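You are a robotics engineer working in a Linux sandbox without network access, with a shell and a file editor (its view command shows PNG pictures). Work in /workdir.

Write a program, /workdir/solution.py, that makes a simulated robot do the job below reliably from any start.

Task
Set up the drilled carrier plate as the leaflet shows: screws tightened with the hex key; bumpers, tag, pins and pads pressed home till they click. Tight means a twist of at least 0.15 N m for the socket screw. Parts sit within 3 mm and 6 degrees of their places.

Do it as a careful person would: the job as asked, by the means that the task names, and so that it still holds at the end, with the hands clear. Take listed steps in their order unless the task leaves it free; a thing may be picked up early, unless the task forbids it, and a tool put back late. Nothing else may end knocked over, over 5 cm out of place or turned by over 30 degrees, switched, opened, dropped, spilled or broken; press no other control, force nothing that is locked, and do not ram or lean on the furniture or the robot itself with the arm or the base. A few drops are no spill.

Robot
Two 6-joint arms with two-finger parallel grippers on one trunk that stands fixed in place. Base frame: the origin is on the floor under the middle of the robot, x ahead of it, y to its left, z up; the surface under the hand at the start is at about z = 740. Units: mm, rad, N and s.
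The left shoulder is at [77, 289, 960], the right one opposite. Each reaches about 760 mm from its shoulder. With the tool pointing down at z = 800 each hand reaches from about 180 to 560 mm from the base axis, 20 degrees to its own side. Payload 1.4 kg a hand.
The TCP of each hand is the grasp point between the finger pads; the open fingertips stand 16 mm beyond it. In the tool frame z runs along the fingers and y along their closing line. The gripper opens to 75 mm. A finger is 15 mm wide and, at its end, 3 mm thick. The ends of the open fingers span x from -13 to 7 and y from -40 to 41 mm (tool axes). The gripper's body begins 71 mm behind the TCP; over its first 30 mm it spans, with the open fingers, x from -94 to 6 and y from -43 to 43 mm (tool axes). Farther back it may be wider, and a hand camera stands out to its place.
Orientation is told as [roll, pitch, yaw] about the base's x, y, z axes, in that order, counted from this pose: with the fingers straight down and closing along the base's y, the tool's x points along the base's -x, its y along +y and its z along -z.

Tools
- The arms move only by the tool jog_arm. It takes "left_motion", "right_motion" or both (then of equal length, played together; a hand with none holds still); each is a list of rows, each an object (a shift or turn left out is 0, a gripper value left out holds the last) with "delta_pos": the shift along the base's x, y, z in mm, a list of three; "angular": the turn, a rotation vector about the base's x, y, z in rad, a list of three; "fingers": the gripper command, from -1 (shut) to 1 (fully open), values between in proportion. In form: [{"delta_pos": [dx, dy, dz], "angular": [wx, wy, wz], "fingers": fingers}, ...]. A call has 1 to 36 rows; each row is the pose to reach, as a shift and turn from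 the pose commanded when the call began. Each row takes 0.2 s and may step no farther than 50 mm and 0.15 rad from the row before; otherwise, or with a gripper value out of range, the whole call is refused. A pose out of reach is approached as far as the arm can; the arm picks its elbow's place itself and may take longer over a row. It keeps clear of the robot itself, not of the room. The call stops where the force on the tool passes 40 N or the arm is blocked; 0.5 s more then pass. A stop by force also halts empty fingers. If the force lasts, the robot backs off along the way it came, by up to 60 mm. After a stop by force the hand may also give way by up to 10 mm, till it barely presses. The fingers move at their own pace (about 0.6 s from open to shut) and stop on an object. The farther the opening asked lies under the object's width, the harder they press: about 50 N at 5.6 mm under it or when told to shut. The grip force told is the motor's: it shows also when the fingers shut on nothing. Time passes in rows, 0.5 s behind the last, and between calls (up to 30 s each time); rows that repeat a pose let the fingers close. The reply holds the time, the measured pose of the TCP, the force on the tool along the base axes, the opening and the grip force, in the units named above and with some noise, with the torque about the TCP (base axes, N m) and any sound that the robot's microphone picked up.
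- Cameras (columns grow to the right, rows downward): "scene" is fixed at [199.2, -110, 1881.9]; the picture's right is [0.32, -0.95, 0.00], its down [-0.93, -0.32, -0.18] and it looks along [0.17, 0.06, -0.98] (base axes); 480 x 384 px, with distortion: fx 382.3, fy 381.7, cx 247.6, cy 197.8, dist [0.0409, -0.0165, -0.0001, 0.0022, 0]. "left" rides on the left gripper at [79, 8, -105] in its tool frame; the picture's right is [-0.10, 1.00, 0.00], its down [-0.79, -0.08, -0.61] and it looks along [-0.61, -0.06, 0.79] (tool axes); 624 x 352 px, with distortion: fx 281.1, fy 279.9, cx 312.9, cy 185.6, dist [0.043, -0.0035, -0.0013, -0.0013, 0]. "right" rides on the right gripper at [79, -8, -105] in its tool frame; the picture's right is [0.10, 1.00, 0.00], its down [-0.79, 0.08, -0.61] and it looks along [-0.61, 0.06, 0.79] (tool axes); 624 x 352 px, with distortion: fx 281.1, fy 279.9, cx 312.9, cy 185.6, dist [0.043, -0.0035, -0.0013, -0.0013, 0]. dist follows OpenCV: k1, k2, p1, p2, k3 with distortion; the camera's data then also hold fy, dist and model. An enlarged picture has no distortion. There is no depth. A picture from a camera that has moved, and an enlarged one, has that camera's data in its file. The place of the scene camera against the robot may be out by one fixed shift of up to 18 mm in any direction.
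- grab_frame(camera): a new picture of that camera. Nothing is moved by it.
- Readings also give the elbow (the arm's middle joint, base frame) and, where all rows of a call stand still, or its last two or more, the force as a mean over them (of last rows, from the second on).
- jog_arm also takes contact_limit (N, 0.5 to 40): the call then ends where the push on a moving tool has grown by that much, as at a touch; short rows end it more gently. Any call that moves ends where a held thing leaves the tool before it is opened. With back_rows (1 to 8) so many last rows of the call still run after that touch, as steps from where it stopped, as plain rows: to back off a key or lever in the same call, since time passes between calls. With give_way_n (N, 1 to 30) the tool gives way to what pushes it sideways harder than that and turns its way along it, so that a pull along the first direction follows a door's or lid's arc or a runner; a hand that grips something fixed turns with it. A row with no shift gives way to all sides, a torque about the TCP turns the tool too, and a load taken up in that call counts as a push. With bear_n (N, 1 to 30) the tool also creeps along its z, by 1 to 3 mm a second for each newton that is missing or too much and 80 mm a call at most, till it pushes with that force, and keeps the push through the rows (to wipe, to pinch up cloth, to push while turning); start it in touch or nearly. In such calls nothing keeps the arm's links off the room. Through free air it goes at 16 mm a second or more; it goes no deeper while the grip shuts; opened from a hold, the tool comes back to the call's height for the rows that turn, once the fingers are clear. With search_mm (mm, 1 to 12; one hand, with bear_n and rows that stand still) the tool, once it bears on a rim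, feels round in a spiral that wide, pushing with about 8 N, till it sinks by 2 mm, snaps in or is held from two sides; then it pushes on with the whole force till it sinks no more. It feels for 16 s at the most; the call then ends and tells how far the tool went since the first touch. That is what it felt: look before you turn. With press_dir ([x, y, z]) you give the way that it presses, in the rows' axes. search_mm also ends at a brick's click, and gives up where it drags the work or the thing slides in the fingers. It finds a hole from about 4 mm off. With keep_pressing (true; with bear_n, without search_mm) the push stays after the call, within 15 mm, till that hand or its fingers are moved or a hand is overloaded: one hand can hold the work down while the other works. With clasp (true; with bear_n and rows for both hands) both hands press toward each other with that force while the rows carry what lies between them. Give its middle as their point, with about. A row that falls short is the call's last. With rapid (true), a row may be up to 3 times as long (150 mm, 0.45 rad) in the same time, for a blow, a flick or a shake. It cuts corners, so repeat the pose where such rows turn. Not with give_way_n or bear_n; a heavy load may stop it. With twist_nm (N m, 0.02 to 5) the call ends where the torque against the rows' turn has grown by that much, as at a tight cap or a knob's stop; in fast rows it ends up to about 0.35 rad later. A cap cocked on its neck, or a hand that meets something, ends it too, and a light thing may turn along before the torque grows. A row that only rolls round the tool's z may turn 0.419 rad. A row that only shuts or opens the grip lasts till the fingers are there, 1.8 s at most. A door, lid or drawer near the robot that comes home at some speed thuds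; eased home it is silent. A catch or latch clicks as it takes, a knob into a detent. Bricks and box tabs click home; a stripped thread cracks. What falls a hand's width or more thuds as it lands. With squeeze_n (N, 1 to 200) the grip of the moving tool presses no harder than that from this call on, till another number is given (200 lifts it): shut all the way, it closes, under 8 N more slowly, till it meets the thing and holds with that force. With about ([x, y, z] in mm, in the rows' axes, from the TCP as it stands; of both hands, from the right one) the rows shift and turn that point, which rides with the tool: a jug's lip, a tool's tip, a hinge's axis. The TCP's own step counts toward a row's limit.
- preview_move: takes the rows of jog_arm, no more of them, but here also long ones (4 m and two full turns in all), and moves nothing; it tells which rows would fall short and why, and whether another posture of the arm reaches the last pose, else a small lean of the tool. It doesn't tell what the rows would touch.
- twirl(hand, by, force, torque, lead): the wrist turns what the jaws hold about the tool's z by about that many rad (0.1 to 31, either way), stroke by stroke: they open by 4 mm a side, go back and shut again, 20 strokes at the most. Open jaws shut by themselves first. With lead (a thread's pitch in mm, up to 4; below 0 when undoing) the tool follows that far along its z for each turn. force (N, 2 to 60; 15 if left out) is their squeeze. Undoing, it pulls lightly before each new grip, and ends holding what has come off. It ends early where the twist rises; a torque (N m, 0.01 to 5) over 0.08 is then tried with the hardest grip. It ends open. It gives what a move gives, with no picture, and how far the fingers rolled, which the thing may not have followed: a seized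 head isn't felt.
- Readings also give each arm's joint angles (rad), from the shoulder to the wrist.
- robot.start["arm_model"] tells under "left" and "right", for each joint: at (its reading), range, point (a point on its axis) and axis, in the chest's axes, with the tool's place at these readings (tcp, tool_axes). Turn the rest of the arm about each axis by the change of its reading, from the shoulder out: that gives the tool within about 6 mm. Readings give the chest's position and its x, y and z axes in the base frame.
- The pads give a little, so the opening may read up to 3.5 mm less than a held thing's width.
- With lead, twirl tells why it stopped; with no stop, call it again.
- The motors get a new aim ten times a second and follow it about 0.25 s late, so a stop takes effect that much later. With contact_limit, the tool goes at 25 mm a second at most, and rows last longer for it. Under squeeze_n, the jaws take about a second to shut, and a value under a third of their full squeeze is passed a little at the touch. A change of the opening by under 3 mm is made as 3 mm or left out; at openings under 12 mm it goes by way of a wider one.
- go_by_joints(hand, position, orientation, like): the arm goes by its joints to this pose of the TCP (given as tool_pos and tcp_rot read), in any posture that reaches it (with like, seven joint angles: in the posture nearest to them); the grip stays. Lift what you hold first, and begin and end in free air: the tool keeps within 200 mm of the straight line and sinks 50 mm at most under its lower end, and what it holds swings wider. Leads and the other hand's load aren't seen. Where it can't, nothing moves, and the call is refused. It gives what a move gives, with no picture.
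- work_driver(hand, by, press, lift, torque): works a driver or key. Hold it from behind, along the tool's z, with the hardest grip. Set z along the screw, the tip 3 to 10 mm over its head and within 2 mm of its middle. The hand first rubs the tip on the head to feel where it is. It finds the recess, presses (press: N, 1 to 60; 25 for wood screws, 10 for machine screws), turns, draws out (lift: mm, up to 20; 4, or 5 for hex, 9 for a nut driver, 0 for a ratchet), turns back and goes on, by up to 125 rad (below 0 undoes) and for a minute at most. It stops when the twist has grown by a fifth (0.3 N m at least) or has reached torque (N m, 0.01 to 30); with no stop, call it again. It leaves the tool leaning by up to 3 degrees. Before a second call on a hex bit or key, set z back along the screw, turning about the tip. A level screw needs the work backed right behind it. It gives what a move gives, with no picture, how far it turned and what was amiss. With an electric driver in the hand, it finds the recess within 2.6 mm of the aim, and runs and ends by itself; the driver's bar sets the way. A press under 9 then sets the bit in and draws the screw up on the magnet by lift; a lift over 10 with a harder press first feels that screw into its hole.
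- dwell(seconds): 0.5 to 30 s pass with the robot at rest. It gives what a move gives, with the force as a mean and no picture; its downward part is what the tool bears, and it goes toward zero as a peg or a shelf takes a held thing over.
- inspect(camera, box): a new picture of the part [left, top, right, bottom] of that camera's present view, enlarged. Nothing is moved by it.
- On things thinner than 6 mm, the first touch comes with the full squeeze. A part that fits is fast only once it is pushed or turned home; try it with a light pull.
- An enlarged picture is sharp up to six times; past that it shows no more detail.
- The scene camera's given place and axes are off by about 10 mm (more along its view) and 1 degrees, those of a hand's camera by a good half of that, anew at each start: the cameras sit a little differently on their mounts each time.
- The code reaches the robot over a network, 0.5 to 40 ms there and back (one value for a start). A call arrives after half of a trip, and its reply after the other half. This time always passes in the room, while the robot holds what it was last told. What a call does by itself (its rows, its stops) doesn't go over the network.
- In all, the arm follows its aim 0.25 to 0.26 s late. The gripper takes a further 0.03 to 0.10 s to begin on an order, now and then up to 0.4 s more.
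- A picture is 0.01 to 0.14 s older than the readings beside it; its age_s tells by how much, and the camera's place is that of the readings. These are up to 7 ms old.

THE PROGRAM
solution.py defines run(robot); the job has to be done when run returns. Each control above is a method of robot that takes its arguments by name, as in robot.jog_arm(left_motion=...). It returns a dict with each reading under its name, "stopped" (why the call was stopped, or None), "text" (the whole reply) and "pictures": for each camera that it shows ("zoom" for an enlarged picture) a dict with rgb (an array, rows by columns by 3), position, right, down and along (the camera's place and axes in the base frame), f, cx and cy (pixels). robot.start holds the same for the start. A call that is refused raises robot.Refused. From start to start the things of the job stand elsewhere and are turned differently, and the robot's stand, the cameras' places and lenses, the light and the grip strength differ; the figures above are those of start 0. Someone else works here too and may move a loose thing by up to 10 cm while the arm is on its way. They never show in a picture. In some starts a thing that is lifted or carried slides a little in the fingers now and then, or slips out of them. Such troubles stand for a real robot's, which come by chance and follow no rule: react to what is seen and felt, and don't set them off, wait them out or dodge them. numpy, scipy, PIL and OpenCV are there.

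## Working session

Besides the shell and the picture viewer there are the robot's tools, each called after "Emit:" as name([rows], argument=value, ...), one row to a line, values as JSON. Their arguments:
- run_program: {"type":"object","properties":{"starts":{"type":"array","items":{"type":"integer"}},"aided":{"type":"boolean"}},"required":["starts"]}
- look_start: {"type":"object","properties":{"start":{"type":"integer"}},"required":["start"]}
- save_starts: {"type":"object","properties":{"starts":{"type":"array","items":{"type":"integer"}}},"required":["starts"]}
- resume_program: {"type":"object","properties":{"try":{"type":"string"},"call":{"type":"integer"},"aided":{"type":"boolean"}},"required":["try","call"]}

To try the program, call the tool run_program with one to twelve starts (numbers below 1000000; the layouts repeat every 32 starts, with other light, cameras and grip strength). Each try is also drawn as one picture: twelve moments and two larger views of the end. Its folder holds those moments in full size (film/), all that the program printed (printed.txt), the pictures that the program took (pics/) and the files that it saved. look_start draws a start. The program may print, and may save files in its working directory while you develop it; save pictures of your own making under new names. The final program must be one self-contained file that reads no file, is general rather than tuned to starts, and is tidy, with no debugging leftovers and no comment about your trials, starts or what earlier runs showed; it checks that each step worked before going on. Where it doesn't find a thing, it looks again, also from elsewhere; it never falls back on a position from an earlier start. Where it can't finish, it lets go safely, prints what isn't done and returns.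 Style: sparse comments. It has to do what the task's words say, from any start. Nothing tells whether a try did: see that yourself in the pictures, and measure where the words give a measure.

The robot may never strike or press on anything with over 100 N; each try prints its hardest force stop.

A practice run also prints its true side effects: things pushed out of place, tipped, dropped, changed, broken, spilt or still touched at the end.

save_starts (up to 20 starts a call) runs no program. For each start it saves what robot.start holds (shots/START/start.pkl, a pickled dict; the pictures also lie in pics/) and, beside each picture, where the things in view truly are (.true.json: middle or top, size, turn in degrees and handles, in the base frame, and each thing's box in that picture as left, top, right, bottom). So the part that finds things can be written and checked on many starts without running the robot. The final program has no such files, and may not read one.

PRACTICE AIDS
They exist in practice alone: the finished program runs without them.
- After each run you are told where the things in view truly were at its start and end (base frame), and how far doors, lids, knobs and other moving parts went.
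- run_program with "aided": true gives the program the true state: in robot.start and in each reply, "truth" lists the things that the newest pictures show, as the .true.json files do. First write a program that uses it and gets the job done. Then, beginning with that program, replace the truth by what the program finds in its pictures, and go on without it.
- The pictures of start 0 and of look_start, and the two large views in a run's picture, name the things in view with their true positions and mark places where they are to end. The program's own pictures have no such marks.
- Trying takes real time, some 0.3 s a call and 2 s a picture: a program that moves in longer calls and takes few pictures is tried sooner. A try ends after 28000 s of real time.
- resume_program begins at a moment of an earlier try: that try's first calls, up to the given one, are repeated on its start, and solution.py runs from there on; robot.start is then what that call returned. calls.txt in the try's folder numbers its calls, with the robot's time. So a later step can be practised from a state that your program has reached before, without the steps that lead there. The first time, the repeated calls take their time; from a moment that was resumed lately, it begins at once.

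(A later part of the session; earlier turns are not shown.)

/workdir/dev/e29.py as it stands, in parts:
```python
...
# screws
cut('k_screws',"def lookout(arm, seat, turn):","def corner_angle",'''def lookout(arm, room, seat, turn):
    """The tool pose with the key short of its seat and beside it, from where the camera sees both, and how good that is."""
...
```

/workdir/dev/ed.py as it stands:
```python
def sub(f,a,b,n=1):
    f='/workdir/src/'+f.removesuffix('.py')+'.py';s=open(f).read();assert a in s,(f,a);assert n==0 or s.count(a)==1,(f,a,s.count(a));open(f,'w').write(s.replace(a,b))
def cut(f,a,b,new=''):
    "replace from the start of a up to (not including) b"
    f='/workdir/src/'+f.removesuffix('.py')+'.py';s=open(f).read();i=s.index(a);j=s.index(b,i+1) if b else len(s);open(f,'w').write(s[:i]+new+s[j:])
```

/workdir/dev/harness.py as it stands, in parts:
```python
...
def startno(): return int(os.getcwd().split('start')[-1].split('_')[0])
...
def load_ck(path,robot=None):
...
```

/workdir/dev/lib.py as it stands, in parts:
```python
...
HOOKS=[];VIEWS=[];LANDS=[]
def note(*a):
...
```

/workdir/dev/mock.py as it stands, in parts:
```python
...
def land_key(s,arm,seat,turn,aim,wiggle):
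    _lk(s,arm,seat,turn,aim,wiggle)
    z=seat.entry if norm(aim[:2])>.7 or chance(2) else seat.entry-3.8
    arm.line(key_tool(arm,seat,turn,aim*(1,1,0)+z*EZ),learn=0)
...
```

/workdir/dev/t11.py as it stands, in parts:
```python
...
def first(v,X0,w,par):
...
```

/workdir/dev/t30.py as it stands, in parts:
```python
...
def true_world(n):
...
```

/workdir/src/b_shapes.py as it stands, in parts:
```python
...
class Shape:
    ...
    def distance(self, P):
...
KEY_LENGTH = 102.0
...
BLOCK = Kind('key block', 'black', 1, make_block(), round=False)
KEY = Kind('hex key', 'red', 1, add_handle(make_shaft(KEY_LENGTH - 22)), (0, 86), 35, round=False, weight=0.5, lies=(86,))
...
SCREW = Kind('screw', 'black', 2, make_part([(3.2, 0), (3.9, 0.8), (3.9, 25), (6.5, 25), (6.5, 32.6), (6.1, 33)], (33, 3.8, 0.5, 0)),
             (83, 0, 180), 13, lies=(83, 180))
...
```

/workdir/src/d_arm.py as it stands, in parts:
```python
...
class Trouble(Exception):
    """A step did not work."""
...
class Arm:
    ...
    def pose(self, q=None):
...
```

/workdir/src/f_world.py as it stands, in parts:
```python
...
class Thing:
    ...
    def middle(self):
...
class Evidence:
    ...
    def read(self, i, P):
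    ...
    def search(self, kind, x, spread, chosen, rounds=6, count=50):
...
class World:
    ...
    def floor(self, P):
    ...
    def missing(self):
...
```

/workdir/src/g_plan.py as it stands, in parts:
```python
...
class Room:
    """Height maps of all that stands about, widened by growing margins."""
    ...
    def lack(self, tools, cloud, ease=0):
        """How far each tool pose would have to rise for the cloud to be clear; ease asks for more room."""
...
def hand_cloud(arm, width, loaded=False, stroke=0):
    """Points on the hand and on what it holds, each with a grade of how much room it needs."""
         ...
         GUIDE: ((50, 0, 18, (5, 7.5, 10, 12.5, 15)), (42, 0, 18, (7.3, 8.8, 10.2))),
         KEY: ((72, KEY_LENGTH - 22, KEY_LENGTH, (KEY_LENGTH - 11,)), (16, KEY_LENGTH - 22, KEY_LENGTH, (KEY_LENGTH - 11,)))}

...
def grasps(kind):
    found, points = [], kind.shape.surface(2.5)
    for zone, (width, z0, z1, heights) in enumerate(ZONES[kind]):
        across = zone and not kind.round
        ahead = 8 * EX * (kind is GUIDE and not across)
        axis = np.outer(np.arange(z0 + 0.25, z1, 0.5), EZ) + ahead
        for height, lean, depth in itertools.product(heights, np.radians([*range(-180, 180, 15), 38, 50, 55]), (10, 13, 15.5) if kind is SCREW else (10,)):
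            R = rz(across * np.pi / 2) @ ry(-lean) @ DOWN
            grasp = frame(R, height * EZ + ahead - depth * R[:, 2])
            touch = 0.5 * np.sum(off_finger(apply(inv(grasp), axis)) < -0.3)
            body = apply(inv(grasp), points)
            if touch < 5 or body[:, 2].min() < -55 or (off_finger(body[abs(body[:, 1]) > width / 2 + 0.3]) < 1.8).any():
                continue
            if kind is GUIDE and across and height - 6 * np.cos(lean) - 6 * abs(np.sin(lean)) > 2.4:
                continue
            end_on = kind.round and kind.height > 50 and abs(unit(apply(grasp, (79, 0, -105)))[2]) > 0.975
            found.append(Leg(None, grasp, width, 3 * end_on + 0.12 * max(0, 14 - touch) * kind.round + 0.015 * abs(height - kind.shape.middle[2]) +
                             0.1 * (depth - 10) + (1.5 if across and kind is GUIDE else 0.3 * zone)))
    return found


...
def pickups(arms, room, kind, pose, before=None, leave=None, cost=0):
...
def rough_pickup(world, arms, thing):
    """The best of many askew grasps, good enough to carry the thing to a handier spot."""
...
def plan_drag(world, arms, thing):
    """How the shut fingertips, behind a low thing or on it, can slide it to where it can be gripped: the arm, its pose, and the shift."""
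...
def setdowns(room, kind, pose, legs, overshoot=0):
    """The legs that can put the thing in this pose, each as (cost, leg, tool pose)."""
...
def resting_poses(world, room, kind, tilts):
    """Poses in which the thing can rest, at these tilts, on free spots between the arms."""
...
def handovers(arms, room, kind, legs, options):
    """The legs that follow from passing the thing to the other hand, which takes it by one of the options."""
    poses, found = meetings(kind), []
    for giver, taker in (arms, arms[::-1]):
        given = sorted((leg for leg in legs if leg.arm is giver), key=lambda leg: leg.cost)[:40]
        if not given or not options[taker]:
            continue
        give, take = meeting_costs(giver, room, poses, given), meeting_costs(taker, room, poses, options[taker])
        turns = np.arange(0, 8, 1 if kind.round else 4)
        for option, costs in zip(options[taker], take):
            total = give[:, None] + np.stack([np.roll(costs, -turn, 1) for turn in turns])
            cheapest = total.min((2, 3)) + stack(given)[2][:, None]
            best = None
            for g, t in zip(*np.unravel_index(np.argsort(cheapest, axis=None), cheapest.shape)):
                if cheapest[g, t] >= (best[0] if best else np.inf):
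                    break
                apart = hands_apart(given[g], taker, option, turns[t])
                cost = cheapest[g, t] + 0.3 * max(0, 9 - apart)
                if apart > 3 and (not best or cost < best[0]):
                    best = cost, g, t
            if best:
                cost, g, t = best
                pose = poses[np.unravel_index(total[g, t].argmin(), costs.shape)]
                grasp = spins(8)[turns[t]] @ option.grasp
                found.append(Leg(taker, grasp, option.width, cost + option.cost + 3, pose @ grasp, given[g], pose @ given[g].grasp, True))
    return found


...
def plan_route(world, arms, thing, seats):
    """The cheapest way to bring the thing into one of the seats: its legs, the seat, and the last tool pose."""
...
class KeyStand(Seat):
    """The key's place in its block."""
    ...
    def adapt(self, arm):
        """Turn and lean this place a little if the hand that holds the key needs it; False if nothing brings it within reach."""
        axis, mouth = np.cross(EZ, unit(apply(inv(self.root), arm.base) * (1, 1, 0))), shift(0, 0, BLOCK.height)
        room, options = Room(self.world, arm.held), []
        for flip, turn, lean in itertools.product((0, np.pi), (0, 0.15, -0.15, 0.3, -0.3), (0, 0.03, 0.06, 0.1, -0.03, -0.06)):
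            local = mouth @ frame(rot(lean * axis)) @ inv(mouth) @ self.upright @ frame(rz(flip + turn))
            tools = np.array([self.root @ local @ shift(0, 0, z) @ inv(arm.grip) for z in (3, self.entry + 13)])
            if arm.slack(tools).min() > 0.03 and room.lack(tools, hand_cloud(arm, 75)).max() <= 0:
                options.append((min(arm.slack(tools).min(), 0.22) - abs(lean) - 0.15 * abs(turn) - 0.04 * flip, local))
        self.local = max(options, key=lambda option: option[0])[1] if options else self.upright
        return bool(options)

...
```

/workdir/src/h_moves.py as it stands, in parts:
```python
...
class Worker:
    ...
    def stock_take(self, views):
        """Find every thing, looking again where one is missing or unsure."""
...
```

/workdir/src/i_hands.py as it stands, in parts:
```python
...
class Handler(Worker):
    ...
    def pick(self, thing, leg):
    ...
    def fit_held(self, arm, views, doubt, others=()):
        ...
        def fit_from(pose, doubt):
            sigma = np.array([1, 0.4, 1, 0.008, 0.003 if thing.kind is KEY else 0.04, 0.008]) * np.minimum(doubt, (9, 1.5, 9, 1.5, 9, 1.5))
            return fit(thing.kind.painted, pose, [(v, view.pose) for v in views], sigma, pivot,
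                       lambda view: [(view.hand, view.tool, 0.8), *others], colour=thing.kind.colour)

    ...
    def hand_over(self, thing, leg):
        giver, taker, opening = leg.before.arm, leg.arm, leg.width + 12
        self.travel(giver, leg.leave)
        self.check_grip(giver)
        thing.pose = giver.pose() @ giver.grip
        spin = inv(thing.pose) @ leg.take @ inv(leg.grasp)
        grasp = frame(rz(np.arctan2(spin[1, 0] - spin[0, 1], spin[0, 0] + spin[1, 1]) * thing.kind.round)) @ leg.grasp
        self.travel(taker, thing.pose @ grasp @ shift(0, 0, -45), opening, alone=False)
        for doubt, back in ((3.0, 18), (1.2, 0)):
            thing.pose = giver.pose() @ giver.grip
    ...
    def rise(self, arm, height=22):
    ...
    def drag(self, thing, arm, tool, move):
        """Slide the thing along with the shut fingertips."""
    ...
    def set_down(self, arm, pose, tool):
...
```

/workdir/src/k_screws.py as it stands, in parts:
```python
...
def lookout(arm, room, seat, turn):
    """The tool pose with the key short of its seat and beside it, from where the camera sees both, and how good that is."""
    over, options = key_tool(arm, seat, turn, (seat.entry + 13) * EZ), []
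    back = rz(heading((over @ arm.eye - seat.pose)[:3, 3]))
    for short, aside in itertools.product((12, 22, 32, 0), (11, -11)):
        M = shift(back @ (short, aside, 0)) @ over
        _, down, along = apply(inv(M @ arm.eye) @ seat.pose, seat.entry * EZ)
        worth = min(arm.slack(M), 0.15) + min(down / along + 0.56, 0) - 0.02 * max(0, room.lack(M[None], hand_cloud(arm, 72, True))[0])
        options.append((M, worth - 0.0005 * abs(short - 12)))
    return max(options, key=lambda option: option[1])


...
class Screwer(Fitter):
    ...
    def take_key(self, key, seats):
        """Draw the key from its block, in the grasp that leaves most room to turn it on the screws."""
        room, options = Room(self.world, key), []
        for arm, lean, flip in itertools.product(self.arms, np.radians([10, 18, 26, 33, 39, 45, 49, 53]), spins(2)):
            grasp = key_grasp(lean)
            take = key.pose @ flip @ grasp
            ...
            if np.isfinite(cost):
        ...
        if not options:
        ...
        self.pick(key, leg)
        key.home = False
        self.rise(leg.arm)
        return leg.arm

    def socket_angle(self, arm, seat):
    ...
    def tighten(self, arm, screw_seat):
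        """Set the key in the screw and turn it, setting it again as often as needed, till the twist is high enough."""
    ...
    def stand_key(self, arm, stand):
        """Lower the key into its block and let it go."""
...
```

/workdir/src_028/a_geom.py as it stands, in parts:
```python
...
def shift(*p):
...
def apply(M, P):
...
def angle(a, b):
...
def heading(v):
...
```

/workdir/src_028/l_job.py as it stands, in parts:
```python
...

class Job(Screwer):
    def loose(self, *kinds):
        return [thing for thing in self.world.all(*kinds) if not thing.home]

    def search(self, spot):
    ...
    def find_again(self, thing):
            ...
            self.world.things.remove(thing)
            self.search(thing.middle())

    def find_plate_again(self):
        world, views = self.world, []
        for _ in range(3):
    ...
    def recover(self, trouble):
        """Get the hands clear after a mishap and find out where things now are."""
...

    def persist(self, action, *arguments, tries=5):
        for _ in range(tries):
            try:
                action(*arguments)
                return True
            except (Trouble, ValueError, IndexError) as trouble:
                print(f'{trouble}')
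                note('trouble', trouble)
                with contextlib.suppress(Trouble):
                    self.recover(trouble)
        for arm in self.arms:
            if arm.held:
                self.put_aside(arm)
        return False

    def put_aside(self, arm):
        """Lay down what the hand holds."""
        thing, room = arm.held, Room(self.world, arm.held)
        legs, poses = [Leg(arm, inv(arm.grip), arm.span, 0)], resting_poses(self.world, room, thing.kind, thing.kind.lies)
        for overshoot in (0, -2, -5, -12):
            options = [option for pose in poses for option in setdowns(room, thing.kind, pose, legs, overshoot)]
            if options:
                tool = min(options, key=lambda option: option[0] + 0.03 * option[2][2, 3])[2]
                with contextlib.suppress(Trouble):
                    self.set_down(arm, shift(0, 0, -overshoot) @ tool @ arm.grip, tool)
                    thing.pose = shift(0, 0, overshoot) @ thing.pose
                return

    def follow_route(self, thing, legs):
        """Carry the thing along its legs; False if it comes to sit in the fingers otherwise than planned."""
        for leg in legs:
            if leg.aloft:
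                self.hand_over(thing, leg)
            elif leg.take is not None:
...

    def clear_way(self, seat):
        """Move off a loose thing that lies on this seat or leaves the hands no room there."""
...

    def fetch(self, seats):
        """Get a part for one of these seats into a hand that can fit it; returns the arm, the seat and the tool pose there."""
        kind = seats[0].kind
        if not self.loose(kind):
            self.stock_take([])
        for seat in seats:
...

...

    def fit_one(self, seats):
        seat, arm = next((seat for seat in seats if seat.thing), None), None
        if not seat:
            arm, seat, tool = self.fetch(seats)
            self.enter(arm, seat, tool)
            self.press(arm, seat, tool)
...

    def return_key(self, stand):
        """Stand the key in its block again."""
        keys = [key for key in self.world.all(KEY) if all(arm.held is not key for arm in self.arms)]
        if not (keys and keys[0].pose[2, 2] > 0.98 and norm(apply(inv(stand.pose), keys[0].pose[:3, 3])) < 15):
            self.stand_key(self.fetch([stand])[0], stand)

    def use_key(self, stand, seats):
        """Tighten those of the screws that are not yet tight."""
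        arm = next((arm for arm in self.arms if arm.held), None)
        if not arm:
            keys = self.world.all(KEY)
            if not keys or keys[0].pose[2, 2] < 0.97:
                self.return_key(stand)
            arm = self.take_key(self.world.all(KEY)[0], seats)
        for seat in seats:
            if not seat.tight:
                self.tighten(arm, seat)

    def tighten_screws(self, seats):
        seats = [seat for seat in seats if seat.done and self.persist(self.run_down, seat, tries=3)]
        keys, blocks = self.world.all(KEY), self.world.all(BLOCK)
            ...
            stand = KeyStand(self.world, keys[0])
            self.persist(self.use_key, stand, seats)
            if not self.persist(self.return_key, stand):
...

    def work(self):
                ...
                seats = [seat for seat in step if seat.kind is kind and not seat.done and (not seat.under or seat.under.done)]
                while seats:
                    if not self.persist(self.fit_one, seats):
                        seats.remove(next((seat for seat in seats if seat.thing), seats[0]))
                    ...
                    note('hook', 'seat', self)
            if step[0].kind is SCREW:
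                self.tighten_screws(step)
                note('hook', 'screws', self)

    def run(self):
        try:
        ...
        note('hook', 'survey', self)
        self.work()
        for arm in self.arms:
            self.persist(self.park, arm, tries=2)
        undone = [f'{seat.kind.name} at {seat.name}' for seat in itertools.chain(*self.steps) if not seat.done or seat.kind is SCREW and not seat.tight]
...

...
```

```bash
cd /workdir/dev; cat > e30.py <<'EOF'
from ed import *
sub('l_job','''class Job(Screwer):
    def loose(self, *kinds):
        return [thing for thing in self.world.all(*kinds) if not thing.home]
''','''LONGEST = 3600


class Job(Screwer):
    def loose(self, *kinds):
        return [thing for thing in self.world.all(*kinds) if not thing.home]

    def holder(self):
        return next((arm for arm in self.arms if arm.held), None)

    def is_late(self):
        return self.link.reply['t'] - self.link.robot.start['t'] > LONGEST
''')
sub('l_job','''            self.search(thing.middle())

    def find_plate''','''            self.search(thing.middle())
            self.world.things += [thing] * (thing.kind in self.world.missing())

    def find_plate''')
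cut('l_job','    def persist(','    def follow_route','''    def persist(self, action, *arguments, tries=5):
        for _ in range(tries):
            try:
                action(*arguments)
                return True
            except (Trouble, ValueError, IndexError) as trouble:
                print(f'{trouble}')
                note('trouble', trouble)
                with contextlib.suppress(Trouble):
                    self.recover(trouble)
            if self.is_late():
                break
        return False

    def put_aside(self, arm):
        """Lay down what the hand holds."""
        thing, room, legs = arm.held, Room(self.world, arm.held), [Leg(arm, inv(arm.grip), arm.span, 0)]
        for tilts, height in itertools.product((thing.kind.lies, thing.kind.rests), (0, 2, 5, 12)):
            options = [option for pose in resting_poses(self.world, room, thing.kind, tilts)
                       for option in setdowns(room, thing.kind, pose, legs, -height)]
            if options:
                tool = min(options, key=lambda option: option[0] + 0.03 * option[2][2, 3])[2]
                self.set_down(arm, shift(0, 0, height) @ tool @ arm.grip, tool)
                thing.pose = shift(0, 0, -height) @ thing.pose
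                return
        raise Trouble(f'there is no way to lay the {thing.kind.name} down')

    def free_hands(self, keep=None):
        for arm in self.arms:
            if arm.held and arm.held.kind is not keep:
                self.put_aside(arm)

''')
cut('l_job','    def clear_way(','    def fit_one','''    def neighbours(self, kind, pose, within):
        """The loose parts of other kinds that come so near to such a thing in this pose, the nearest first."""
        gaps = {thing: thing.shape.distance(apply(inv(thing.pose) @ pose, kind.cloud)).min() for thing in self.loose(*PARTS) if thing.kind is not kind}
        return sorted((thing for thing in gaps if gaps[thing] < within), key=gaps.get)

    def has_room(self, seat):
        return bool(pickups(self.arms, Room(self.world, *self.loose(seat.kind)), seat.kind, seat.pose))

    def clear_way(self, seat):
        """Move off a loose thing that lies on this seat or leaves the hands no room there."""
        near = self.neighbours(seat.kind, seat.pose, 45)
        if near and (self.neighbours(seat.kind, seat.pose, 2) or not self.has_room(seat)):
            self.draw_near(near[0], False)

    def fetch(self, seats):
        """Get a part for one of these seats into a hand that can fit it; returns the arm, the seat and the tool pose there."""
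        kind = seats[0].kind
        self.free_hands(kind)
        if not self.loose(kind):
            self.stock_take([])
        for seat in seats:
            if not self.holder():
                self.clear_way(seat)
        for attempt in range(6):
            things = [arm.held for arm in self.arms if arm.held] or sorted(self.loose(kind), key=lambda thing: (
                -self.world.floor(thing.middle()[None])[0], min(norm(thing.middle() - base) for base in BASES.values())))
            thing, route = next(((thing, route) for thing in things for route in [plan_route(self.world, self.arms, thing, seats)] if route), (None, None))
            if route:
                _, legs, seat, tool = route
                note('=====', seat.name, kind.name, [(l.arm.name, l.aloft, l.width, round(np.degrees(angle(l.take[:3, 2], -EZ)))) for l in legs if l.take is not None], 'lean', np.degrees(angle(tool[:3, 2], -EZ)), route[0], 't', self.link.reply['t'])
                if self.follow_route(thing, legs):
                    return legs[-1].arm, seat, tool
            elif self.holder():
                self.free_hands()
            else:
                things += [other for thing in things for other in self.neighbours(kind, thing.pose, 45)]
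                if not any(map(self.has_room, seats)) or not any(self.draw_near(thing, attempt % 2 == 0) for thing in things):
                    break
        raise Trouble(f'no {kind.name} can be brought to its place')

    def draw_near(self, thing, rather_slide):
        """Move a thing that cannot be taken properly where it lies to a handier spot."""
        leg, slide, flat = rough_pickup(self.world, self.arms, thing), None, thing.kind.height < 20 and thing.pose[2, 2] > 0.97
        if not leg and (flat or abs(thing.pose[2, 2]) < 0.8) or flat and rather_slide and leg.cost > 3.5:
            slide = plan_drag(self.world, self.arms, thing)
        if slide:
            self.drag(thing, *slide)
        elif leg:
            note('=====', 'rough', thing.kind.name, [(leg.arm.name, False, round(leg.width), round(np.degrees(angle(leg.take[:3, 2], -EZ))))], 'lean', 0, 99 + leg.cost, 't', self.link.reply['t'])
            self.pick(thing, leg)
            self.put_aside(leg.arm)
        if leg or slide:
            self.find_again(thing)
        return bool(leg or slide)

''')
cut('l_job','    def return_key(','    def tighten_screws','''    def return_key(self, stand):
        """Stand the key in its block again."""
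        self.free_hands(KEY)
        standing = any(key.pose[2, 2] > 0.98 and norm(apply(inv(stand.pose), key.pose[:3, 3])) < 15 for key in self.world.all(KEY))
        if self.holder() or not standing:
            self.stand_key(self.holder() or self.fetch([stand])[0], stand)

    def use_key(self, stand, seats):
        """Tighten those of the screws that are not yet tight."""
        self.free_hands(KEY)
        if not self.holder() and not any(key.pose[2, 2] > 0.97 for key in self.world.all(KEY)):
            self.return_key(stand)
        arm = self.holder() or self.take_key(self.world.all(KEY)[0], seats)
        for seat in seats:
            if not seat.tight:
                self.tighten(arm, seat)

''')
sub('l_job','''        seats = [seat for seat in seats if seat.done and self.persist(self.run_down''','''        self.persist(self.free_hands)
        seats = [seat for seat in seats if seat.done and self.persist(self.run_down''')
sub('l_job','''                while seats:
''','''                while seats and not self.is_late():
''')
sub('l_job','''            if step[0].kind is SCREW:
''','''            if step[0].kind is SCREW and not self.is_late():
''')
sub('l_job','''        self.work()
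        for arm''','''        self.work()
        self.persist(self.free_hands)
        for arm''')
sub('l_job','''        seat, arm = next((seat for seat in seats if seat.thing), None), None
        if not seat:
''','''        seat, arm = next((seat for seat in seats if seat.thing), None), None
        self.free_hands(None if seat else seats[0].kind)
        if not seat:
''')
sub('l_job','''        kind = seats[0].kind
        self.free_hands(kind)
''','''        kind = seats[0].kind
''')
EOF
python e30.py
python - <<'EOF'
s=open('/workdir/dev/mock.py').read()
s=s.replace("else seat.entry-3.8","else seat.entry-(3.8 if wiggle else 10)")
open('/workdir/dev/mock.py','w').write(s)
EOF
export OMP_NUM_THREADS=1 OPENBLAS_NUM_THREADS=1; (timeout 500 python mock.py -c 1 3 5 7 9 10 > /tmp/m1.txt 2>&1 &  timeout 500 python mock.py -c 11 15 16 20 24 26 > /tmp/m2.txt 2>&1; wait); cat /tmp/m1.txt /tmp/m2.txt
```

```text
--- 1 [508. -43.]
Traceback (most recent call last):
  File "/workdir/dev/mock.py", line 129, in <module>
    try: job.run()
         ~~~~~~~^^
  File "/workdir/src/l_job.py", line 236, in run
    self.work()
    ~~~~~~~~~^^
  File "/workdir/src/l_job.py", line 219, in work
    while seats and not self.is_late():
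                        ~~~~~~~~~~~~^^
  File "/workdir/src/l_job.py", line 16, in is_late
    return self.link.reply['t'] - self.link.robot.start['t'] > LONGEST
                                  ^^^^^^^^^^^^^^^^^^^^^
AttributeError: 'NoneType' object has no attribute 'start'
    sim 0s calls 0 pics 0 cpu 0s 
--- 3 [502.  12.]
Traceback (most recent call last):
  File "/workdir/dev/mock.py", line 129, in <module>
    try: job.run()
         ~~~~~~~^^
  File "/workdir/src/l_job.py", line 236, in run
    self.work()
    ~~~~~~~~~^^
  File "/workdir/src/l_job.py", line 219, in work
    while seats and not self.is_late():
                        ~~~~~~~~~~~~^^
  File "/workdir/src/l_job.py", line 16, in is_late
    return self.link.reply['t'] - self.link.robot.start['t'] > LONGEST
                                  ^^^^^^^^^^^^^^^^^^^^^
AttributeError: 'NoneType' object has no attribute 'start'
    sim 0s calls 0 pics 0 cpu 0s 
--- 5 [544. 103.]
The plate is set up.
    sim 1101s calls 537 pics 250 cpu 56s screw:_l38>45=6 screw:_l37^r54^l80>0=13 bumper:_l45>45=6
    COLL ('stroke<run_down<tighten_screws<run', 'screw', 'hand') -1.4
--- 7 [505. 139.]
The plate is set up.
    sim 1102s calls 543 pics 256 cpu 56s screw:_l7^r81>30=10 screw:_l17^r82>60=19 bumper:_r45>45=5
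    COLL ('take_hold<pick<follow_route<fetch<fit_one<run', 'bench', 'hand') -1.6
    COLL ('stroke<run_down<tighten_screws<run', 'screw', 'hand') -1.0
--- 9 [404.  50.]
The plate is set up.
    sim 1073s calls 517 pics 244 cpu 59s screw:_l38>45=6 tag:_l9>0=102
--- 10 [392.  94.]
The plate is set up.
    sim 1074s calls 523 pics 256 cpu 54s screw:_l5>0=102 screw:_r17^l65>0=9
    COLL ('take_hold<pick<follow_route<fetch<fit_one<run', 'bench', 'hand') -1.6
--- 11 [551.  47.]
The plate is set up.
    sim 1244s calls 588 pics 274 cpu 49s end guide:_r50_r30>30=9 screw:_l7^r81>30=8 screw:_l7^r89>50=13 DRAG bumper [ -0. -47.   0.] bumper:_r56>0=102 pad:_r50_l30>30=9
    COLL ('stroke<run_down<tighten_screws<run', 'screw', 'hand') -0.7
    COLL ('drag<draw_near<fetch<fit_one<run', 'bumper', 'hand') -8.0
--- 15 [494. 109.]
The plate is set up.
    sim 1149s calls 556 pics 262 cpu 62s screw:_l22^r42>50=13 pad:_r45>45=5 DRAG pad [ 18. -43.   0.]
    COLL ('take_hold<pick<follow_route<fetch<fit_one<run', 'bench', 'hand') -1.5
    COLL ('drag<draw_near<fetch<fit_one<run', 'pad', 'hand') -6.5
--- 16 [506.  99.]
The plate is set up.
    sim 1224s calls 577 pics 272 cpu 85s DRAG end guide [-39. -94.   0.] screw:_l38>45=5 screw:_l7^r72>55=14 black post:_l8>0=101 DRAG pad [-33.  33.   0.] pad:_r45>45=5 DRAG pad [-94.  39.   0.]
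    COLL ('drag<draw_near<fetch<fit_one<run', 'end guide', 'hand') -8.0
    COLL ('drag<draw_near<fetch<fit_one<run', 'pad', 'hand') -5.9
--- 20 [451. 107.]
The plate is set up.
    sim 1114s calls 534 pics 259 cpu 59s black post:_l6>0=101 screw:_l9^r51>15=8 screw:_l17^r45^l80>0=13 thick pin:_l15^r45^l80>0=13
--- 24 [503.  89.]
The plate is set up.
    sim 1034s calls 507 pics 240 cpu 47s screw:_l28>55=7
--- 26 [491.  59.]
The plate is set up.
    sim 1130s calls 542 pics 258 cpu 68s DRAG end guide [-72. -72.   0.] screw:_l38>45=6 thick pin:_l32>0=102
    COLL ('drag<draw_near<fetch<fit_one<run', 'end guide', 'hand') -8.0
    COLL ('take_hold<pick<follow_route<fetch<fit_one<run', 'bench', 'hand') -1.5
```

```bash
cd /workdir/dev; python - <<'EOF'
from ed import *
sub('l_job',"return self.link.reply['t'] - self.link.robot.start['t'] > LONGEST","return self.link.reply['t'] > LONGEST")
EOF
ls ck | grep -E '^(111|106)_' | head -30; cat t90.py | head -30
export OMP_NUM_THREADS=1 OPENBLAS_NUM_THREADS=1; (timeout 280 python mock.py -f 0.04 1 3 5 > /tmp/m1.txt 2>&1 &  timeout 280 python mock.py -f 0.04 11 20 26 > /tmp/m2.txt 2>&1; wait); cat /tmp/m1.txt /tmp/m2.txt | grep -v '^   \*' | cut -c1-200
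```

```text
106_1035.9.pkl
106_1066.6.pkl
106_1096.3.pkl
106_1145.9.pkl
106_1181.7.pkl
106_1375.6.pkl
106_1438.8.pkl
106_1464.1.pkl
106_1503.6.pkl
106_1537.1.pkl
106_157.7.pkl
106_1577.6.pkl
106_1607.5.pkl
106_190.8.pkl
106_250.7.pkl
106_307.9.pkl
106_498.9.pkl
106_757.6.pkl
106_790.2.pkl
106_840.0.pkl
106_957.5.pkl
111_1276.7.pkl
111_1331.5.pkl
111_1369.7.pkl
111_1414.5.pkl
111_1468.3.pkl
111_151.9.pkl
111_219.2.pkl
111_2253.5.pkl
111_2291.5.pkl
from t70 import *
ims=[]
for n,kind in ((7,BUMPER),(11,BUMPER),(24,BUMPER),(16,PAD),(16,GUIDE),(26,GUIDE)):
  W,arms=true_world(n)
  for at in [t.middle()[:2] for t in W.all(kind) if min(norm((t.middle()-b)[:2]) for b in BASES.values())>685]:
    W,arms,t,seats=case(n,kind,at);t.pose=shift(0,0,max(0,TABLE-apply(t.pose,kind.corners)[:,2].min()))@t.pose
    r=plan_route(W,arms,t,seats);leg=rough_pickup(W,arms,t);t2=time.time();extra=[];msg=f'rough {leg.cost:.1f}' if leg else ''
    d=plan_drag(W,arms,t)
    if d: msg+=f" drag {d[0].name} {d[2].round()} lean {np.degrees(angle(d[1][:3,2],-EZ)):.0f} ytilt {np.degrees(np.arcsin(d[1][2,1])):.0f} tip {(apply(d[1],16*EZ)-t.middle()).round()} slack {d[0].slack(d[1]):.2f}";extra=[(make_hand(0),d[1],d[0].mirror)]
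    print(n,kind.name,t.middle().round(),'ROUTE' if r else '',msg,f'{time.time()-t2:.1f}',flush=True)
    im=top(W,t.middle(),extra=extra);cv2.putText(im,f'{n} {kind.name}',(4,14),0,.5,(255,255,0));ims.append(cv2.resize(im,(300,300),interpolation=cv2.INTER_AREA))
sheet(ims,4,1)
--- 1 [508. -43.]
the left screw is not seen in its hole
the held thing left the tool
force
no hex key can be brought to its place
the held thing left the tool
no hex key can be brought to its place
the held thing left the tool
no hex key can be brought to its place
no hex key can be brought to its place
no hex key can be brought to its place
no hex key can be brought to its place
Not done: the hex key is not back in its block.
Not done: screw at left, screw at right.
    sim 3306s calls 1165 pics 570 cpu 152s hex key:_r1>0=102 hex key:_r5>0=102 hex key:_r1>0=102 hex key:_r5>0=102 hex key:_r1>0=102 hex key:_r5>0=102 hex key:_r1>0=102 hex key:_r5>0=102 hex key:_r1>0
--- 3 [502.  12.]
the left screw is not seen in its hole
force
the right screw is not seen in its hole
the held thing left the tool
force
the held thing left the tool
force
no hex key can be brought to its place
the held thing left the tool
the held thing left the tool
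force
the key block cannot be reached with this hold
no hex key can be brought to its place
Not done: the hex key is not back in its block.
force
Not done: screw at left, screw at right.
    sim 1867s calls 878 pics 458 cpu 67s screw:_l38>45=5 screw:_r38>45=5 hex key:_r4>0=102 hex key:_r4>0=102 hex key:_r7>0=102 hex key:_r7>0=102 hex key:_r7>0=102 hex key:_r7>0=102 hex key:_r7>0=102 h
--- 5 [544. 103.]
--- 11 [551.  47.]
the left screw is not seen in its hole
force
the held thing left the tool
The plate is set up.
    sim 1380s calls 639 pics 306 cpu 38s end guide:_r50_r30>30=9 screw:_l7^r81>30=8 screw:_l7^r89>50=13 DRAG bumper [ -0. -47.   0.] bumper:_r56>0=102 pad:_r50_l30>30=9
--- 20 [451. 107.]
force
the held thing left the tool
the other hand missed the thin pin
The plate is set up.
    sim 1214s calls 574 pics 282 cpu 35s black post:_l6>0=101 screw:_l9^r51>15=8 screw:_l17^r45^l80>0=13 thick pin:_l15^r45^l80>0=13
--- 26 [491.  59.]
force
force
the held thing left the tool
The plate is set up.
    sim 1231s calls 581 pics 276 cpu 41s DRAG end guide [-72. -72.   0.] screw:_l38>45=6 thick pin:_l32>0=102
```

```bash
cd /workdir/dev; python - <<'EOF'
from ed import *
sub('g_plan',"""KEY: ((72, KEY_LENGTH - 22, KEY_LENGTH, (KEY_LENGTH - 11,)), (16, KEY_LENGTH - 22, KEY_LENGTH, (KEY_LENGTH - 11,)))}""",
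"""KEY: ((72, 80, 102, (91,)), (16, 80, 102, (91, 95)), (6, 30, 80, (52, 62)))}""")
sub('g_plan',"across = zone and not kind.round","across = zone == 1 and not kind.round")
sub('g_plan',"(10, 13, 15.5) if kind is SCREW else (10,)","(10, 13, 15.5) if kind is SCREW else (10, 13) if kind is KEY else (10,)")
EOF
cat > t110.py <<'EOF'
from lib import *
from t30 import true_world
rng=np.random.default_rng(int(sys.argv[1]))
print(len(grasps(KEY)))
for n in [int(a) for a in sys.argv[2:]]:
    W,arms=true_world(n);W.ghosts=[]
    key=W.all(KEY)[0];key.pose=key.pose@shift(0,0,TABLE+BLOCK.height-KEY.stub-key.pose[2,3]);stand=KeyStand(W,key)
    poses=resting_poses(W,Room(W,key),KEY,KEY.lies)
    print('---',n,'block',stand.pose[:2,3].round(),len(poses))
    for i in rng.choice(len(poses),3,replace=False):
        key.pose=poses[i];t0=time.time();r=plan_route(W,arms,key,[stand])
        print('  ',key.middle().round(),round(np.degrees(heading(key.pose[:3,2]))),r and (round(r[0],1),[(l.arm.name,l.aloft,l.width,round(np.degrees(angle(l.take[:3,2],-EZ))),round(np.degrees(np.arctan2(-l.grasp[2,0],-l.grasp[2,2])))) for l in r[1]],round(np.degrees(angle(r[3][:3,2],-EZ)))),f'{time.time()-t0:.1f}',flush=True)
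EOF
export OMP_NUM_THREADS=1 OPENBLAS_NUM_THREADS=1; (timeout 200 python t110.py 0 1 3 5 7 > /tmp/m1.txt 2>&1 &  timeout 200 python t110.py 1 11 20 26 9 > /tmp/m2.txt 2>&1; wait); cat /tmp/m1.txt /tmp/m2.txt; grep -n "def add_handle" -A 8 ../src/b_shapes.py; grep -n "def make_shaft" -A 8 ../src/b_shapes.py
```

```text
188
--- 1 block [663. 255.] 16
   [490. -70. 775.] 45 None 0.4
   [490. -70. 775.] 0 None 0.5
   [490. -70. 775.] 135 (np.float64(7.8), [('right', False, 6, 26, -60), ('left', True, 72, 78, 38)], 38) 0.6
--- 3 block [681. 301.] 24
   [ 440. -240.  755.] -45 (np.float64(7.7), [('right', False, 6, 19, 105), ('left', True, 72, 36, 38)], 38) 0.4
   [480.  30. 775.] 45 (np.float64(7.6), [('right', False, 6, 19, 105), ('left', True, 72, 36, 38)], 38) 0.6
   [480.  30. 775.] 0 (np.float64(7.5), [('right', False, 6, 19, 105), ('left', True, 72, 36, 38)], 38) 0.5
--- 5 block [682. 400.] 16
   [530. 120. 775.] 45 (np.float64(9.3), [('right', False, 6, 49, 135), ('left', True, 72, 56, 38)], 38) 0.7
   [530. 120. 775.] 0 (np.float64(22.9), [('left', False, 72, 19, 105), ('right', True, 16, 52, -135), ('left', True, 72, 87, 75)], 75) 0.5
   [530. 120. 775.] -135 (np.float64(8.1), [('left', False, 72, 26, 60)], 60) 0.7
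--- 7 block [689. 438.] 24
   [500. 150. 775.] 0 (np.float64(10.9), [('right', False, 6, 49, 135), ('left', True, 72, 49, 45)], 45) 0.6
   [490.  90. 775.] -135 (np.float64(4.9), [('left', False, 72, 41, 45)], 45) 0.8
   [490.  90. 775.] -90 (np.float64(14.1), [('left', False, 72, 4, 90), ('right', True, 6, 49, -45), ('left', True, 72, 49, 45)], 45) 0.7
188
--- 11 block [699. 321.] 16
   [540.   0. 775.] -45 None 0.4
   [540.   0. 775.] -90 (np.float64(9.7), [('right', False, 6, 41, -45), ('left', True, 72, 49, 45)], 45) 0.6
   [540.  70. 775.] 180 (np.float64(9.5), [('right', False, 6, 41, -45), ('left', True, 72, 49, 45)], 45) 0.6
--- 20 block [560. 380.] 24
   [ 400. -250.  755.] 90 (np.float64(7.3), [('right', False, 6, 4, -90), ('left', True, 16, 65, 0)], 0) 0.6
   [ 400. -250.  755.] -90 (np.float64(7.1), [('right', False, 72, 19, -105), ('left', True, 16, 65, 0)], 0) 0.5
   [440.  50. 775.] 135 (np.float64(7.6), [('right', False, 72, 4, -90), ('left', True, 16, 65, 0)], 0) 0.7
--- 26 block [629. 367.] 16
   [480.  10. 775.] -90 (np.float64(8.0), [('right', False, 6, 26, -60), ('left', True, 72, 78, 38)], 38) 0.6
   [470.  80. 775.] 180 (np.float64(7.9), [('right', False, 6, 26, -60), ('left', True, 72, 78, 38)], 38) 0.6
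   [480.  10. 775.] 180 (np.float64(7.7), [('right', False, 6, 26, -60), ('left', True, 72, 78, 38)], 38) 0.6
--- 9 block [504. 303.] 24
   [400.  60. 775.] -90 (np.float64(6.3), [('right', False, 6, 26, -60), ('left', True, 16, 38, -15)], 15) 0.8
   [400.  60. 775.] -135 (np.float64(6.1), [('right', False, 6, 26, -60), ('left', True, 16, 38, -15)], 15) 0.7
   [400.  60. 775.] 45 (np.float64(6.5), [('right', False, 6, 19, 105), ('left', True, 16, 55, 0)], 0) 0.8
280:def add_handle(shape):
281-    return shape.add_rounded((8, 36, 11), 4, (KEY_LENGTH - 11) * EZ)
282-
283-
284-class Kind:
285-    """A sort of thing. It may be found at the tilts in rests and laid down at those in lies; stub is how deep it can stand in a hole."""
286-
287-    def __init__(self, name, colour, count, shape, rests=(0,), stub=0, round=True, weight=0.1, lies=()):
288-        self.name, self.colour, self.count, self.shape, self.painted = name, colour, count, shape, shape
273:def make_shaft(length):
274-    shaft = Shape().add_block(prism(circle(0, 0, 3.44, 6), 0, length), 1)
275-    shaft.rows = shaft.rows[shaft.rows[:, 2] < length]
276-    shaft.rows[shaft.rows[:, 2] == 0, 12] = 4
277-    return shaft
278-
279-
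280-def add_handle(shape):
281-    return shape.add_rounded((8, 36, 11), 4, (KEY_LENGTH - 11) * EZ)
```

```bash
cd /workdir/dev; python - <<'EOF'
from ed import *
sub('g_plan',"cost + option.cost + 3, pose @ grasp","cost + option.cost + 3 + 3 * (option.width > 66), pose @ grasp")
sub('g_plan',"room.lack(tools, hand_cloud(arm, 75)).max() <= 0:","room.lack(tools, hand_cloud(arm, arm.span + 3)).max() <= 0:")
sub('k_screws',"hand_cloud(arm, 72, True))[0])","hand_cloud(arm, arm.span, True))[0])")
sub('i_hands',"0.003 if thing.kind is KEY else 0.04","0.003 if arm.span > 66 else 0.04")
sub('i_hands',"giver, taker, opening = leg.before.arm, leg.arm, leg.width + 12","giver, taker, opening = leg.before.arm, leg.arm, min(75, leg.width + 12)")
cut('l_job','    def use_key(','    def tighten_screws','''    def use_key(self, stand, seats):
        """Tighten those of the screws that are not yet tight."""
        if not self.holder() or self.holder().held is not stand.thing:
            self.return_key(stand)
            stand.thing = self.world.all(KEY)[0]
            self.take_key(stand.thing, seats)
        for seat in seats:
            if not seat.tight:
                self.tighten(self.holder(), seat)

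''')
sub('k_screws','''        self.rise(leg.arm)
        return leg.arm
''','''        self.rise(leg.arm)
''')
EOF
cat > plan.py <<'EOF'
SPAN=2350
LAYKEY=(129,139,148)
def select(job): pass
def lay_key(tag,job,*a):
    if tag=='screws' and startno() in LAYKEY:
        key=job.world.all(KEY)[0];stand=KeyStand(job.world,key);print('LAYING KEY',round(job.link.reply['t']))
        def lay():
            job.take_key(key,job.steps[1]);job.free_hands();job.world.things.remove(key);job.search(key.middle())
        job.persist(lay,tries=1);print('returned',job.persist(job.return_key,stand),round(job.link.reply['t']))
HOOKS.append(lay_key)
EOF
cat > t111.py <<'EOF'
from harness import *
for f,at in (('ck/111_219.2.pkl',None),('ck/111_1276.7.pkl',(356,334)),('ck/106_498.9.pkl',(502,-40)),('ck/106_757.6.pkl',(502,-40))):
    job,_=load_ck(f);W=job.world
    for t in job.loose(SCREW):
        t0=time.time();leg=rough_pickup(W,job.arms,t);d=plan_drag(W,job.arms,t)
        print(f,t.middle().round(),t.pose[2,2].round(2),'rough',leg and round(leg.cost,1),'drag',d and (d[0].name,d[2].round(),np.degrees(angle(d[1][:3,2],-EZ)).round(),(apply(d[1],16*EZ)-t.middle()).round()),[n.kind.name for n in job.neighbours(SCREW,t.pose,45)],f'{time.time()-t0:.0f}s',flush=True)
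EOF
export OMP_NUM_THREADS=1 OPENBLAS_NUM_THREADS=1; (timeout 200 python t111.py > /tmp/m1.txt 2>&1 &  timeout 200 python mock.py -f 0.04 1 3  > /tmp/m2.txt 2>&1; wait); cat /tmp/m1.txt /tmp/m2.txt | cut -c1-300
```

```text
ck/111_219.2.pkl [345. 340. 746.] 0.12 rough 3.3 drag ('left', array([-33.,  33.,   0.]), np.float64(12.0), array([ 9., -9.,  1.])) [] 3s
ck/111_219.2.pkl [309. 236. 747.] 0.17 rough 1.9 drag ('left', array([ 33., -33.,   0.]), np.float64(12.0), array([-11.,  11.,   2.])) ['black post'] 2s
ck/111_1276.7.pkl [356. 334. 746.] 0.12 rough None drag ('left', array([-37.,  15.,   0.]), np.float64(14.0), array([ 3., -1.,  9.])) [] 2s
ck/106_498.9.pkl [860. 245. 746.] 0.12 rough None drag None [] 1s
ck/106_757.6.pkl [860. 245. 746.] 0.12 rough None drag None [] 1s
--- 1 [508. -43.]
   *nofit seen_height<confirm<fit_one<run
   *nofit screw_height<run_down<tighten_screws<run
the left screw is not seen in its hole
   *slip hex key move_key<turn_key<tighten<use_key<tighten_screws<run
the held thing left the tool
   *stop move_key<draw_key<tighten<use_key<tighten_screws<run
force
   *nofit examine<take_hold<pick<follow_route<fetch<fit_one<run
   *nofit fit_from<fit_held<check_grip<pick<follow_route<fetch<fit_one<run
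The plate is set up.
    sim 1269s calls 588 pics 283 cpu 50s hex key:_r1>0=102 hex key:_r26^l78>38=11 bumper:_r45>45=4 black post:_l45>45=6
--- 3 [502.  12.]
   *nofit align<seen_height<confirm<fit_one<run
   *nofit fit_from<fit_held<sight<touch_down<enter<fit_one<run
   *nofit screw_height<run_down<tighten_screws<run
the left screw is not seen in its hole
   *stop stroke<run_down<tighten_screws<run
force
   *nofit screw_height<run_down<tighten_screws<run
the right screw is not seen in its hole
   *slip hex key pick<take_key<use_key<tighten_screws<run
the held thing left the tool
   *stop travel<hand_over<follow_route<fetch<return_key<use_key<tighten_screws<
force
the key block cannot be reached with this hold
   *nofit examine<take_hold<pick<take_key<use_key<tighten_screws<run
   *stop move_key<draw_key<tighten<use_key<tighten_screws<run
force
   *stop land_key<peck<tighten<use_key<tighten_screws<run
force
   *nofit seen_height<confirm<fit_one<run
   *nofit align<sight<get_bearings<enter<fit_one<run
   *nofit seen_height<confirm<fit_one<run
   *nofit seen_height<confirm<fit_one<run
   *nofit align<seen_height<confirm<fit_one<run
   *stop rise<press<fit_one<run
force
Not done: screw at right.
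    sim 1314s calls 606 pics 291 cpu 39s screw:_l38>45=5 screw:_r38>45=5 hex key:_r19^l36>38=11 hex key:_r19^l36>38=11 bumper:_r45>45=5 black post:_r55>55=8
```

```bash
cd /workdir/dev; python - <<'EOF'
from ed import *
sub('l_job',"self.persist(self.use_key, stand, seats)","self.persist(self.use_key, stand, seats, tries=7)")
EOF
cat ../solution.py; cp -r ../src ../src_030
```

```text
import sys
sys.path.insert(0,'/workdir/dev')
from harness import *
exec(open('/workdir/dev/drive.py').read())
```

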